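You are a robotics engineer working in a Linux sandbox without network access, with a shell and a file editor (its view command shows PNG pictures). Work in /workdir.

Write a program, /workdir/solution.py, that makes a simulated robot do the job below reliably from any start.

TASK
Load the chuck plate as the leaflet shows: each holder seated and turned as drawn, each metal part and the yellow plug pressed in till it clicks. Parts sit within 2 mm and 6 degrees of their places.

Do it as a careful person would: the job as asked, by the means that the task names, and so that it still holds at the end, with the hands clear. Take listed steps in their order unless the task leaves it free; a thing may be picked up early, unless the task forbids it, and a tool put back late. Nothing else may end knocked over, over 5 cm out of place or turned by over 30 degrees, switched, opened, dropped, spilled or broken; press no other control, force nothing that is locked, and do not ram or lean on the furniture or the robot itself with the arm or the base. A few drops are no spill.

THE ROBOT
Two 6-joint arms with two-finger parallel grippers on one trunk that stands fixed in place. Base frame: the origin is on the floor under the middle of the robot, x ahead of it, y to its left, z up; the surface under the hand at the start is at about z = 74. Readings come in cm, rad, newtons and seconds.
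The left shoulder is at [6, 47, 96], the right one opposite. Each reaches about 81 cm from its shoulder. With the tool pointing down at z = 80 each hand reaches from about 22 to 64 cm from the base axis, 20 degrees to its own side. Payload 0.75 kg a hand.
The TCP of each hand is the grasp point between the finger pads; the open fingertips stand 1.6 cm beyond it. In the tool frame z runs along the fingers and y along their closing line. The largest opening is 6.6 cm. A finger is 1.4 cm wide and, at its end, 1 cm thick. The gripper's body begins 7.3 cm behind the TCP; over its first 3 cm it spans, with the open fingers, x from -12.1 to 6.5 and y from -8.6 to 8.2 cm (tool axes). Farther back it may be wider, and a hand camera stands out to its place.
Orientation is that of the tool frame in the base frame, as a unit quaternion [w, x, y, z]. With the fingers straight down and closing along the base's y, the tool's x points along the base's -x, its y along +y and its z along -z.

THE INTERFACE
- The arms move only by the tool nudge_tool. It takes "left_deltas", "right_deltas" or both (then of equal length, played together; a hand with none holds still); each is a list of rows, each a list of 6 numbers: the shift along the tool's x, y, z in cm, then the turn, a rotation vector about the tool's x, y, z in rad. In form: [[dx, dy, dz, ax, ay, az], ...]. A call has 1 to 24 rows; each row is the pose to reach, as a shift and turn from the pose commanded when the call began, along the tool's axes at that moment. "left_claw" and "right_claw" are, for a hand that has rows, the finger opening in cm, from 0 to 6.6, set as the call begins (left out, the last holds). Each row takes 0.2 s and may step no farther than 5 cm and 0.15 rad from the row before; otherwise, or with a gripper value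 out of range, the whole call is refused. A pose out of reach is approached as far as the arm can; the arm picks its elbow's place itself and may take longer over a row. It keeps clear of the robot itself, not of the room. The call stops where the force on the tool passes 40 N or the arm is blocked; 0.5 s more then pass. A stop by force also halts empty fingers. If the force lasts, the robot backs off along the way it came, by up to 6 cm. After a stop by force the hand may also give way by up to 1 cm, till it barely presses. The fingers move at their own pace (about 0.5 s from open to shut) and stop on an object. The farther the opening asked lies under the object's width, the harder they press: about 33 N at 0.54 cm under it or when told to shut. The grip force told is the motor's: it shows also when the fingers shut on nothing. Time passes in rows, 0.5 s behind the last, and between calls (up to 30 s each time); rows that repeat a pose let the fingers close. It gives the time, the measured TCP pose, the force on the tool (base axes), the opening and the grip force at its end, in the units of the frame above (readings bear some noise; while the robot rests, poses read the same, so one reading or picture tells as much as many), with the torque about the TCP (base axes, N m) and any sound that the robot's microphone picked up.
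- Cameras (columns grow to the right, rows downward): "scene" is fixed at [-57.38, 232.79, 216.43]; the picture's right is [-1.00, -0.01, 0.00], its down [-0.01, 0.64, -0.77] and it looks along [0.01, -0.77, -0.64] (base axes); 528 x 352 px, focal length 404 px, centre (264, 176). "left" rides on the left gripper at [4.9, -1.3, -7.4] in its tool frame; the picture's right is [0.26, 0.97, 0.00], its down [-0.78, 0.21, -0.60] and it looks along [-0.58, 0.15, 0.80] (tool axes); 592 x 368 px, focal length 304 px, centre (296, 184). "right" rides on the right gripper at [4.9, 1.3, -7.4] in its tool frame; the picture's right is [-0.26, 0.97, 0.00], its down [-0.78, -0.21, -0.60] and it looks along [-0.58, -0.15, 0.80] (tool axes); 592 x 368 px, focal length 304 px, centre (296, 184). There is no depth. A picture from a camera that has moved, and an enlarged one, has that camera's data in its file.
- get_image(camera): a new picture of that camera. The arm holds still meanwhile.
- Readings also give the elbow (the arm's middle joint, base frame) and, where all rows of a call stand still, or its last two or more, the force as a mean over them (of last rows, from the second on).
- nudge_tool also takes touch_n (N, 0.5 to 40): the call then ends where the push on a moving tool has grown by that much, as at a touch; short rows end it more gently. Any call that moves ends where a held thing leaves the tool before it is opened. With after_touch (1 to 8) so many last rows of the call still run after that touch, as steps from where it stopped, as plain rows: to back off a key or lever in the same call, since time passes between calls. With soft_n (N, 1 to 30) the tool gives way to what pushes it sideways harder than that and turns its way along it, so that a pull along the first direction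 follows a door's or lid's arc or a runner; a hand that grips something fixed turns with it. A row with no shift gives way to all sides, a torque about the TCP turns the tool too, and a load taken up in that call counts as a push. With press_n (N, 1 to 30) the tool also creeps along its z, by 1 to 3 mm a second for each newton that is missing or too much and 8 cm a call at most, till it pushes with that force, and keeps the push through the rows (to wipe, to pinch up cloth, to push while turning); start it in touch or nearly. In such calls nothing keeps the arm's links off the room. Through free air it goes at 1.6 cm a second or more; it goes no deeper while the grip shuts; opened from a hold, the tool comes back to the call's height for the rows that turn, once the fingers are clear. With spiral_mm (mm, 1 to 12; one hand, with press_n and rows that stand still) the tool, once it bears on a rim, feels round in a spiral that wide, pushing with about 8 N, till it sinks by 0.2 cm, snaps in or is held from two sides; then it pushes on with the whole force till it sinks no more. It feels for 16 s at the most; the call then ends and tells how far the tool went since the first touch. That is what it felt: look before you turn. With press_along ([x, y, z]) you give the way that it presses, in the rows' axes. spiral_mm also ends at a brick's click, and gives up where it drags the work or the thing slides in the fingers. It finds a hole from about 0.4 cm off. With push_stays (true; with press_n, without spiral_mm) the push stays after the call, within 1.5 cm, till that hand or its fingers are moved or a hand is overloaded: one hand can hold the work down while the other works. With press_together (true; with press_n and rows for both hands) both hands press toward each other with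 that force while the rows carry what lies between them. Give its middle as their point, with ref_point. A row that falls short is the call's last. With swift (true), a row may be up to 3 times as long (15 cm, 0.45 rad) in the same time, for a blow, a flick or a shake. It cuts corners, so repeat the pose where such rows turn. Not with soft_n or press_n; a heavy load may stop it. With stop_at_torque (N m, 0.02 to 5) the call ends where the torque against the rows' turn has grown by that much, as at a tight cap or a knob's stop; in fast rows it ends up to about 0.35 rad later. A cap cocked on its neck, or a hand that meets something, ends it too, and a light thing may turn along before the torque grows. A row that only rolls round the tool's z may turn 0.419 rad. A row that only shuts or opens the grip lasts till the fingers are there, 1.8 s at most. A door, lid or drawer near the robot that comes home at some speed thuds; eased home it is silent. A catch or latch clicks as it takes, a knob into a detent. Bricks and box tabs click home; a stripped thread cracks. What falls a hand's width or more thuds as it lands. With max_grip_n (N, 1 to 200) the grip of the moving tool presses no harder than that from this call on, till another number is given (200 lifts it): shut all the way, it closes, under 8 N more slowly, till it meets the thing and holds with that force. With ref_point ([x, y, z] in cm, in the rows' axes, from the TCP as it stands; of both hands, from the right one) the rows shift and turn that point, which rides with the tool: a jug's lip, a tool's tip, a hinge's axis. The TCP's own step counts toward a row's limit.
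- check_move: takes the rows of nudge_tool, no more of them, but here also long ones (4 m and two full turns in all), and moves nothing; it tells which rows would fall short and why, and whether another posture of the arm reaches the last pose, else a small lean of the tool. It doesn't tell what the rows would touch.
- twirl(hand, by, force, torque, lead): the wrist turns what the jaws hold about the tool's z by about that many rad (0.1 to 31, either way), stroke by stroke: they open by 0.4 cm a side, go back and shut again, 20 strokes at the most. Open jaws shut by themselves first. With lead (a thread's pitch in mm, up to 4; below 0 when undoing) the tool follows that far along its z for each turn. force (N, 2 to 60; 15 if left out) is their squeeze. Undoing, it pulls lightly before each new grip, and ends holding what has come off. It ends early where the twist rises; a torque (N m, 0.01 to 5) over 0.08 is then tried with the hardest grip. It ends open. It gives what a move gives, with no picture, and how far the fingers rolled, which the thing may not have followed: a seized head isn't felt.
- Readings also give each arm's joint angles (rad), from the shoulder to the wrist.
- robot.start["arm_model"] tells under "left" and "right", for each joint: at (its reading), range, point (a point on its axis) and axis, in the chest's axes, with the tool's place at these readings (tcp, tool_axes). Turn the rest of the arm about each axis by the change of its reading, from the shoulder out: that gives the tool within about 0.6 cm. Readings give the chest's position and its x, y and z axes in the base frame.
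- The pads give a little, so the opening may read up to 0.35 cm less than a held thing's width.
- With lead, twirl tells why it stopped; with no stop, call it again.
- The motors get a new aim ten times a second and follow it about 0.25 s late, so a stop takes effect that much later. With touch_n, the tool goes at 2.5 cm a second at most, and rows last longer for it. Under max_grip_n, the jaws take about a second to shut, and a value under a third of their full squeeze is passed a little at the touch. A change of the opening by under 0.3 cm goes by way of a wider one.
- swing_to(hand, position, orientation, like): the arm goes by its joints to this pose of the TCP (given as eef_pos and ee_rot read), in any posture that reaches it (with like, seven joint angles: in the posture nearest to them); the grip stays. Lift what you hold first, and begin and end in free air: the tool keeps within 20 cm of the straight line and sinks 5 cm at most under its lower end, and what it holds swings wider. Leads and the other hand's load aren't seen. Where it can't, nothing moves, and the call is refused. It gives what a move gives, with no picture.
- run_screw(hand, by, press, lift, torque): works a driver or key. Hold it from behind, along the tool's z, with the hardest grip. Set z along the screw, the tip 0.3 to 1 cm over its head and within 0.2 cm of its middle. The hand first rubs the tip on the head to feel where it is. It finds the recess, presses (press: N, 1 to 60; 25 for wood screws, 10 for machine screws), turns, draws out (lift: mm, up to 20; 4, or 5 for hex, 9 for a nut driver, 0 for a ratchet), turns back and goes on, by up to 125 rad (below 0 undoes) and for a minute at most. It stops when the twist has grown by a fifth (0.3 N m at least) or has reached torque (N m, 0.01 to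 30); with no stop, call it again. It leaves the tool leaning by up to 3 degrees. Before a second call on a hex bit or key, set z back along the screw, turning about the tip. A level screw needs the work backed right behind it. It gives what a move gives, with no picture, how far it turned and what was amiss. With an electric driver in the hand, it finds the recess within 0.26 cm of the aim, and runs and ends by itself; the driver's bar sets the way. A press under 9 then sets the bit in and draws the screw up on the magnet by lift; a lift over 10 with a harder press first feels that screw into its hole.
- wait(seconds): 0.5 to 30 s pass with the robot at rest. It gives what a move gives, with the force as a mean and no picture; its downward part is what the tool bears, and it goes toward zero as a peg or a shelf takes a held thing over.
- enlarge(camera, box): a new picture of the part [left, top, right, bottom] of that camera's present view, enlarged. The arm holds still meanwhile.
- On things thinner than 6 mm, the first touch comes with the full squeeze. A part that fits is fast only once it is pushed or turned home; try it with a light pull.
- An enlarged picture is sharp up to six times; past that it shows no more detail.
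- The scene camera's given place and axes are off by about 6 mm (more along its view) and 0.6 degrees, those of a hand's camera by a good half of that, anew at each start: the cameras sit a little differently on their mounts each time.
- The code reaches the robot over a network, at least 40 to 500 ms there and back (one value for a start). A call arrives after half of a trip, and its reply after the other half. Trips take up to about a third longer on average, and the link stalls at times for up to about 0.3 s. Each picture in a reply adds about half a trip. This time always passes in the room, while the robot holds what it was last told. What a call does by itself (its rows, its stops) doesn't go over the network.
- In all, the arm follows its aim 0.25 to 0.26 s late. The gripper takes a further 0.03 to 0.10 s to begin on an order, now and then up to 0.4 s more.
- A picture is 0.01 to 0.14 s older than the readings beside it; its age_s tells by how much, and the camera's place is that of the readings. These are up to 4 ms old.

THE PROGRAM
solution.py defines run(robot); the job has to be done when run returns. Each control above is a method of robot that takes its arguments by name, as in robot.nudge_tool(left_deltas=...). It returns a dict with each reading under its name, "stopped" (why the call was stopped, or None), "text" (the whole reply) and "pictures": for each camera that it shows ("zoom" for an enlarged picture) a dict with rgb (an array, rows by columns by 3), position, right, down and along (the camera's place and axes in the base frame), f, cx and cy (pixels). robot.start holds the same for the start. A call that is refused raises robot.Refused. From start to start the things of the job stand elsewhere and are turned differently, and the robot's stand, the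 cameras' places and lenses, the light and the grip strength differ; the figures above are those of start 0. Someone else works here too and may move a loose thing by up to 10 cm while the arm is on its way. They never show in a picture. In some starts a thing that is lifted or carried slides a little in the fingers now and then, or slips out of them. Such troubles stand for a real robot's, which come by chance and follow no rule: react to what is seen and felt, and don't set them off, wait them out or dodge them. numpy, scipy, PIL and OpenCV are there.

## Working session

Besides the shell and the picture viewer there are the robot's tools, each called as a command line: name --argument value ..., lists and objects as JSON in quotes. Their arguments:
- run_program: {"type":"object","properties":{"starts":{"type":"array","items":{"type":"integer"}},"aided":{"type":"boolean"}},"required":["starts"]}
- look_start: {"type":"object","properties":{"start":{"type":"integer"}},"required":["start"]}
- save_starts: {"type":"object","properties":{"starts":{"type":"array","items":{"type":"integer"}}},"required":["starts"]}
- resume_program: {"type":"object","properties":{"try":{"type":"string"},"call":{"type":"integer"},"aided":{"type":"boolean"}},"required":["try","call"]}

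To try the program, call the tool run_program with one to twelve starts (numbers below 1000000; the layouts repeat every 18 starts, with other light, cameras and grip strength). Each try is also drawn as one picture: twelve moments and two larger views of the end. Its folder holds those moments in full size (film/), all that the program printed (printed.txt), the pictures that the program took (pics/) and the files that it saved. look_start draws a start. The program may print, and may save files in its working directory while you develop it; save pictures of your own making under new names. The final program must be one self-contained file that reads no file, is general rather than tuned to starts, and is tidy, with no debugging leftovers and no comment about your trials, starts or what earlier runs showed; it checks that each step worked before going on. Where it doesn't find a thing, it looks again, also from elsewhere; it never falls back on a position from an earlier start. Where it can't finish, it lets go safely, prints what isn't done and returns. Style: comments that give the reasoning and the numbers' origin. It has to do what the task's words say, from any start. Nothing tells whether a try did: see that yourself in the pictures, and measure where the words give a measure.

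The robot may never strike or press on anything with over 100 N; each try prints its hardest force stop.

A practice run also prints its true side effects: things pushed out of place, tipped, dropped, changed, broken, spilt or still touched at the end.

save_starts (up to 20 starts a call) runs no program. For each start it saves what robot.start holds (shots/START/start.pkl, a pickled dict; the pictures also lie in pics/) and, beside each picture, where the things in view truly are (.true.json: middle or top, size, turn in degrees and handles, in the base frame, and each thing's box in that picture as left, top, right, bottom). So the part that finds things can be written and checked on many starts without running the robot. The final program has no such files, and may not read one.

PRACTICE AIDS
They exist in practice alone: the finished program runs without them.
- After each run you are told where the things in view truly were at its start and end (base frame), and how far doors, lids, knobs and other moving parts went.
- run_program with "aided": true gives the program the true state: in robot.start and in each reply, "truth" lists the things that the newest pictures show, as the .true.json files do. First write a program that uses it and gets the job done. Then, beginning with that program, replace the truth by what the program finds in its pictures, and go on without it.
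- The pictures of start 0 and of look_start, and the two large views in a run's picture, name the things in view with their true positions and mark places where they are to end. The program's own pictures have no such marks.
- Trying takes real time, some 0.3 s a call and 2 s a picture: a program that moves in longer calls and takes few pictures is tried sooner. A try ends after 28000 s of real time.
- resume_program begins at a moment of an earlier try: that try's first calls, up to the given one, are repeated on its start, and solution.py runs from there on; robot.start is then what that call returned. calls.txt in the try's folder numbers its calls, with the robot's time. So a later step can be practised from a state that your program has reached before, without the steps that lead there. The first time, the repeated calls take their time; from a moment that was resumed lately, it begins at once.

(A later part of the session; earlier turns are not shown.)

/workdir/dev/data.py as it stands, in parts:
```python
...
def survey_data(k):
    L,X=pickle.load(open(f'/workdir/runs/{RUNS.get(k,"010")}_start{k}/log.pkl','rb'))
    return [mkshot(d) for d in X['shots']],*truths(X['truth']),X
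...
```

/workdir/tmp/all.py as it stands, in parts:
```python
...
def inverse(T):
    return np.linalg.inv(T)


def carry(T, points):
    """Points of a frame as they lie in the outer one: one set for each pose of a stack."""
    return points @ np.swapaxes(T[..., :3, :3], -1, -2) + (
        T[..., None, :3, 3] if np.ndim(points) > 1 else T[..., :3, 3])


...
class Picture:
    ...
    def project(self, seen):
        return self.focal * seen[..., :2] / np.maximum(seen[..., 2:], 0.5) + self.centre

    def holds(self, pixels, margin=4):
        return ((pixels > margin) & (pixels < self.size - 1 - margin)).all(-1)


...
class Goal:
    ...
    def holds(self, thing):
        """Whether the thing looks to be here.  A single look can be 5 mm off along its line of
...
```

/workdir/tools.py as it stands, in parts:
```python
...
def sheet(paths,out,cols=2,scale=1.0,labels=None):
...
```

View /workdir/tmp/s.png

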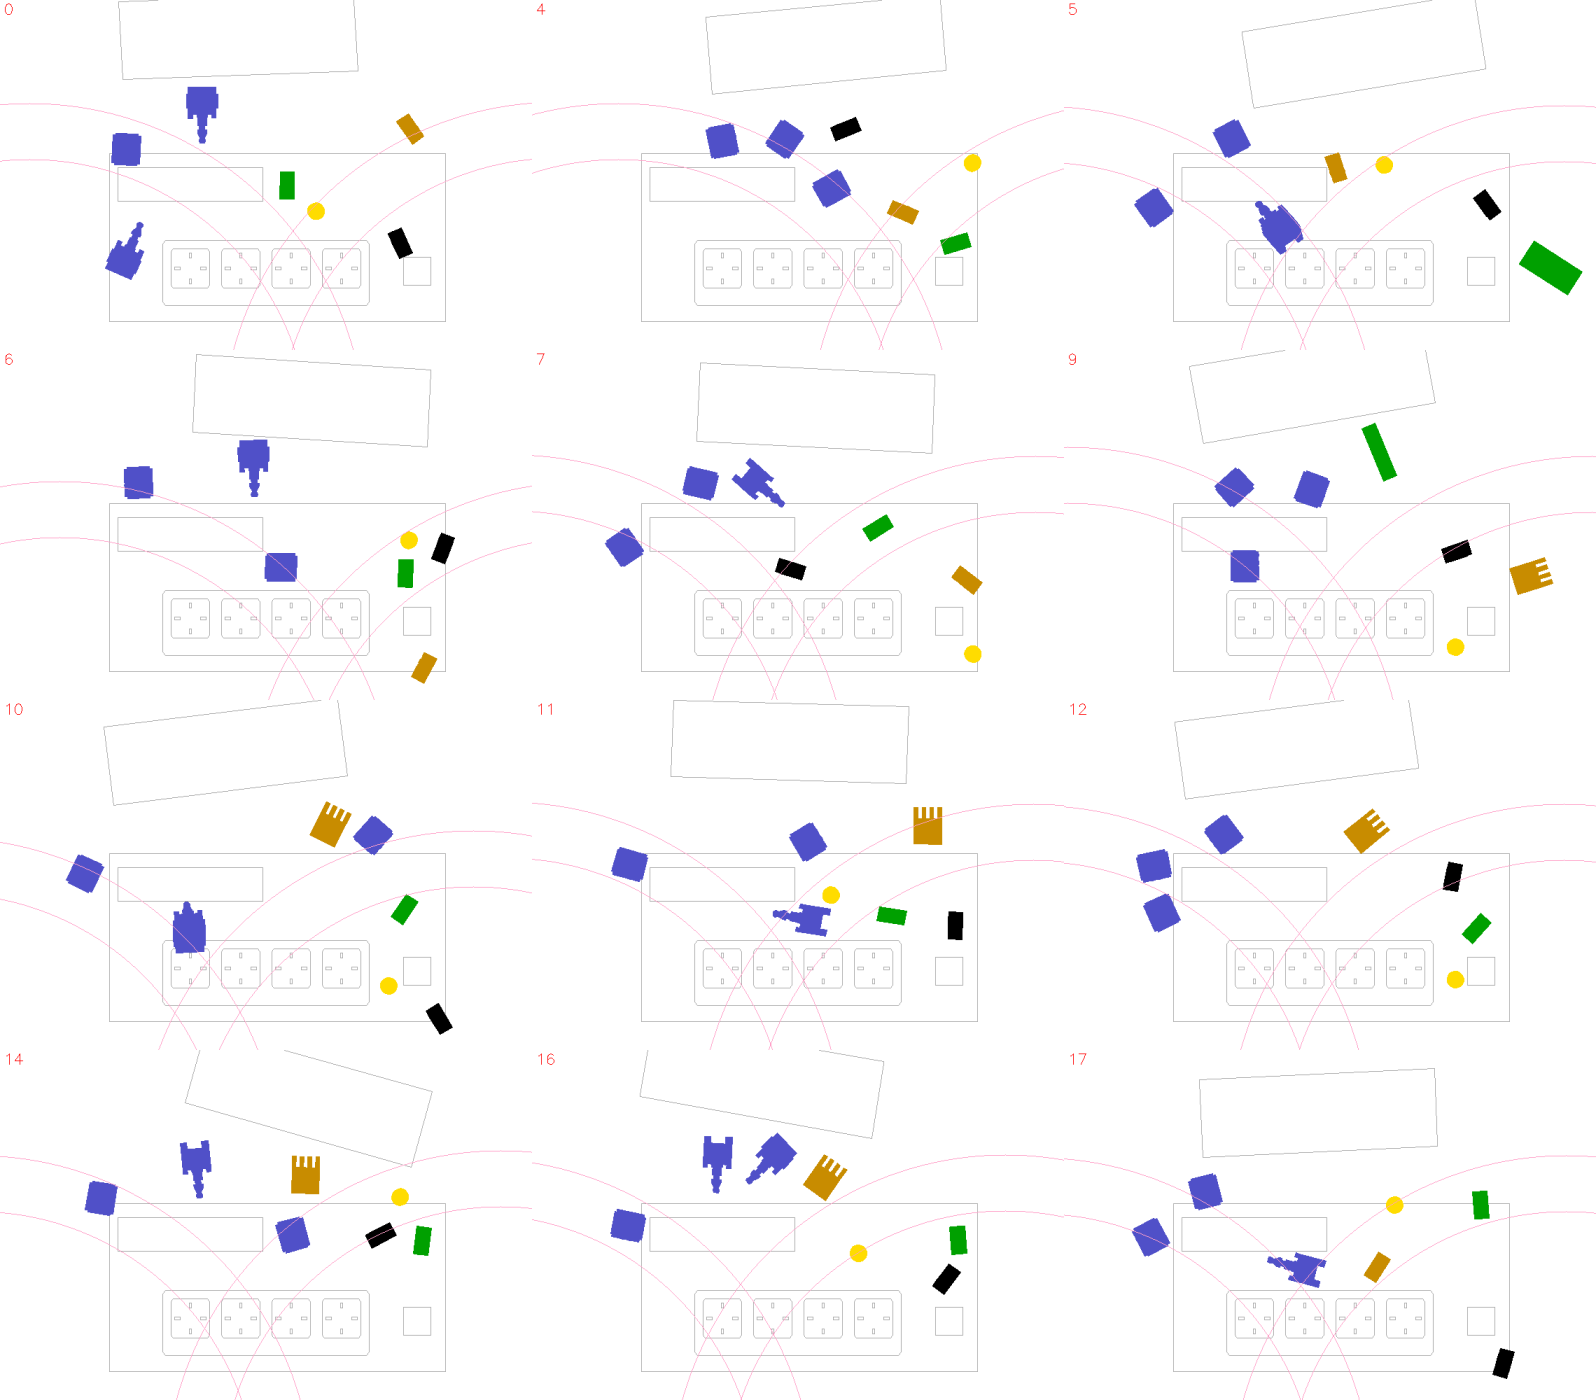

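```bash
cd /workdir; cat dev/data.py; cat dev/prod.py; cat tools.py | head -60
```

```text
# offline access to the survey data
RUNS={0:'006',1:'006',2:'007',5:'008',10:'008',16:'008'}
NAMES={'sprung holder':'holder','slit block':'slit block','brass comb':'comb','dovetail punch':'punch','blanking plug':'plug','chuck plate leaflet':'leaflet'}
def mkshot(d):
    s=Shot.__new__(Shot); s.pictures=[Picture(p) for p in d['pics']]; s.pose=d['pose']; s.covariance=d['cov']; s.maps={}
    s.fingers=[(FINGER_SOLIDS,T) for T in d['fingers']]
    s.others=[(S,T) for S,T in zip((PALM_SOLIDS,FOREARM_SOLIDS,FINGER_SOLIDS,FINGER_SOLIDS),d['others'])]; s.registered=d['reg']
    return s
def truths(lists):
    out=[]; P=None
    for L in lists:
        for t in L or []:
            if t['name']=='chuck plate': P=np.array([*t['centre'][:2],75])
    for L in lists:
        for t in L or []:
            if t['name'] in NAMES and not any(n==NAMES[t['name']] and norm(c-(np.array(t['centre'])-P))<1 for n,c,_,_ in out): out.append((NAMES[t['name']],np.array(t['centre'])-P,t['yaw'],t['tilt']))
    return out,P
def survey_data(k):
    L,X=pickle.load(open(f'/workdir/runs/{RUNS.get(k,"010")}_start{k}/log.pkl','rb'))
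    return [mkshot(d) for d in X['shots']],*truths(X['truth']),X
def overlay(shot,bodies,pic=0,scale=1,screens=()):
    p=shot.pictures[pic]; im=cv2.resize(np.ascontiguousarray((255*(p.rgb[:,:,::-1]/255.)**0.8).astype(np.uint8)),None,fx=scale,fy=scale,interpolation=cv2.INTER_CUBIC)
    for b,c in zip(bodies,itertools.cycle([(0,0,255),(0,255,0),(255,0,255),(255,255,0),(0,255,255),(255,128,0)])):
        some=shot.edges(b,list(screens)+screens_of([o for o in bodies if o is not b]))
        for u,v in (p.project(carry(inverse(shot.pose)@b.pose,b.shape.points[some]))+.5)*scale-.5:
            if 0<=u<im.shape[1]-1 and 0<=v<im.shape[0]-1: im[int(v+.5),int(u+.5)]=c
    return cv2.rotate(im,cv2.ROTATE_180)
import glob,os,sys,pickle,time
os.environ.setdefault('OMP_NUM_THREADS','1')
sys.path.insert(0,'/workdir')
exec(compile(''.join(open(f).read() for f in sorted(glob.glob('/workdir/src/*.py'))),'/workdir/tmp/all.py','exec'))
open('/workdir/tmp/all.py','w').write(''.join(open(f).read() for f in sorted(glob.glob('/workdir/src/*.py'))))
from tools import sheet,loadpics
np.set_printoptions(precision=3,suppress=True,linewidth=200)
import cv2, numpy as np, json, sys
def sheet(paths,out,cols=2,scale=1.0,labels=None):
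    ims=[cv2.imread(p) if isinstance(p,str) else p for p in paths]
    ims=[cv2.resize(i,None,fx=scale,fy=scale,interpolation=cv2.INTER_CUBIC if scale>1 else cv2.INTER_AREA) for i in ims]
    h=max(i.shape[0] for i in ims); w=max(i.shape[1] for i in ims)
    rows=(len(ims)+cols-1)//cols
    S=np.zeros((rows*h,cols*w,3),np.uint8)
    for k,i in enumerate(ims):
        r,c=divmod(k,cols); S[r*h:r*h+i.shape[0],c*w:c*w+i.shape[1]]=i
        lab=labels[k] if labels else (paths[k].split('/')[-1] if isinstance(paths[k],str) else str(k))
        cv2.putText(S,lab,(c*w+4,r*h+14),cv2.FONT_HERSHEY_SIMPLEX,0.45,(0,255,255),1)
    cv2.imwrite(out,S)
import pickle
def loadpics(run):
    L=pickle.load(open(f'runs/{run}/log.pkl','rb')); out=[]
    for e in L:
        if e[0]=='pic':
            r=e[2]; p=dict(list(r['pictures'].values())[0]); p['tag']=e[1]; p['state']=r.get('state'); p['side']=r.get('side'); p['truth']=r.get('truth'); out.append(p)
    return out
def bgr(p,flip=True):
    i=np.ascontiguousarray(p['rgb'][:,:,::-1])
    return cv2.rotate(i,cv2.ROTATE_180) if flip else i
def show(ps,out,cols=3,scale=1.0,flip=True):
    sheet([bgr(p,flip) for p in ps],out,cols,scale,[p['tag'] for p in ps])
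def camT(p):
    T=np.eye(4); R=np.array([p['right'],p['down'],p['along']]).T; u,_,v=np.linalg.svd(R); T[:3,:3]=u@v; T[:3,3]=p['position']; return T
def rectify(p,T,O,U,V,ur,vr,res=40,grid=1):
    us=np.arange(ur[0],ur[1],1/res); vs=np.arange(vr[0],vr[1],1/res)
    uu,vv=np.meshgrid(us,vs); X=np.array(O)+uu[...,None]*np.array(U)+vv[...,None]*np.array(V)
    C=(X-T[:3,3])@T[:3,:3]
    mx=(p['f']*C[...,0]/C[...,2]+p['cx']-0.5).astype(np.float32); my=(p['f']*C[...,1]/C[...,2]+p['cy']-0.5).astype(np.float32)
    im=cv2.remap(bgr(p,False),mx,my,cv2.INTER_CUBIC)
    im=(255*(im/255.)**0.75).astype(np.uint8)
    if grid:
        for a in np.arange(np.ceil(ur[0]/grid)*grid,ur[1],grid):
            x=int(round((a-ur[0])*res)); cv2.putText(im,'%g'%a,(x-6,12),0,0.35,(0,255,255),1)
            for b in np.arange(np.ceil(vr[0]/grid)*grid,vr[1],grid):
                y=int(round((b-vr[0])*res)); cv2.drawMarker(im,(x,y),(0,0,255),cv2.MARKER_CROSS,5,1); cv2.putText(im,'%g'%b,(1,y+3),0,0.35,(0,255,255),1)
    return im
def ticks(p,scale=2,step=50):
    im=cv2.resize(bgr(p,False),None,fx=scale,fy=scale,interpolation=cv2.INTER_CUBIC)
    im=(255*(im/255.)**0.75).astype(np.uint8)
    for x in range(0,592,step):
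        cv2.putText(im,str(x),(x*scale,12),0,0.4,(0,255,255),1)
        for y in range(0,368,step):
            cv2.drawMarker(im,(x*scale,y*scale),(0,0,255),cv2.MARKER_CROSS,7,1); cv2.putText(im,str(y),(0,y*scale+4),0,0.4,(0,255,255),1)
    return im
def plot(series,w=900,h=220,title='',xlim=None,ylim=None):
    """series: list of (x,y,style) style '-' or '.'"""
    im=np.full((h,w,3),255,np.uint8); X=np.concatenate([s[0] for s in series]); Y=np.concatenate([s[1] for s in series])
    x0,x1=xlim or (np.nanmin(X),np.nanmax(X)); y0,y1=ylim or (np.nanmin(Y),np.nanmax(Y)); x1+=1e-9; y1+=1e-9
    f=lambda x,y:(int(40+(x-x0)/(x1-x0)*(w-50)),int(h-18-(y-y0)/(y1-y0)*(h-28)))
    def tk(a,b):
        s=10**np.floor(np.log10((b-a)/3)); s*=1 if (b-a)/s<8 else 2 if (b-a)/s<16 else 5; return np.arange(np.ceil(a/s)*s,b,s)
    for y in tk(y0,y1): cv2.line(im,f(x0,y),f(x1,y),(215,)*3 if abs(y)>1e-9 else (120,)*3); cv2.putText(im,'%.3g'%round(y,6),(0,f(x0,y)[1]+4),0,0.35,(0,0,0))
    for x in tk(x0,x1): cv2.line(im,f(x,y0),f(x,y1),(215,)*3); cv2.putText(im,'%.3g'%round(x,6),(f(x,y0)[0]-8,h-4),0,0.35,(0,0,0))
    for (x,y,st),c in zip(series,[(200,0,0),(0,0,220),(0,150,0),(150,0,150),(0,150,200),(0,0,0)]*3):
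        P=[f(a,b) for a,b in zip(x,y) if np.isfinite(a+b)]
        for p in P: cv2.circle(im,p,2,c,-1)
        if st=='-':
```

```bash
cd /workdir; cat > dev/q2.py <<'E'
exec(open('dev/p1.py').read().split("if __name__")[0])
ims=[]
xs=np.arange(50,-22,-0.3); ys=np.arange(56,-62,-0.3); P=np.stack(np.meshgrid(xs,ys,indexing='ij'),-1); P=np.dstack([P,np.full(P.shape[:2],-1.)])
for k in range(18):
    shots=survey_data(k)[0]; acc=[]
    for s in shots:
        p=s.pictures[0]; seen=carry(inverse(s.pose),P.reshape(-1,3)); px=p.project(seen).astype(np.float32)
        ok=p.holds(px)&(seen[:,2]>5)&(px[:,1]<250)
        im=cv2.remap(p.rgb,px.reshape(*P.shape[:2],2),None,cv2.INTER_LINEAR).astype(np.float32); im[~ok.reshape(P.shape[:2])]=np.nan; acc.append(im)
    import warnings; warnings.simplefilter('ignore')
    im=np.nan_to_num(np.nanmedian(acc,0)); im=np.ascontiguousarray((255*(im/255)**.7).astype(np.uint8)[:,:,::-1])
    for y in (34,42,-32,-38): c=int((56-y)/0.3); im[::3,c]=(0,0,255)
    ims.append(im)
sheet(ims,'tmp/s.png',4,1.0,[str(k) for k in range(18)])
E
python dev/q2.py
```

```text
(no output)
```

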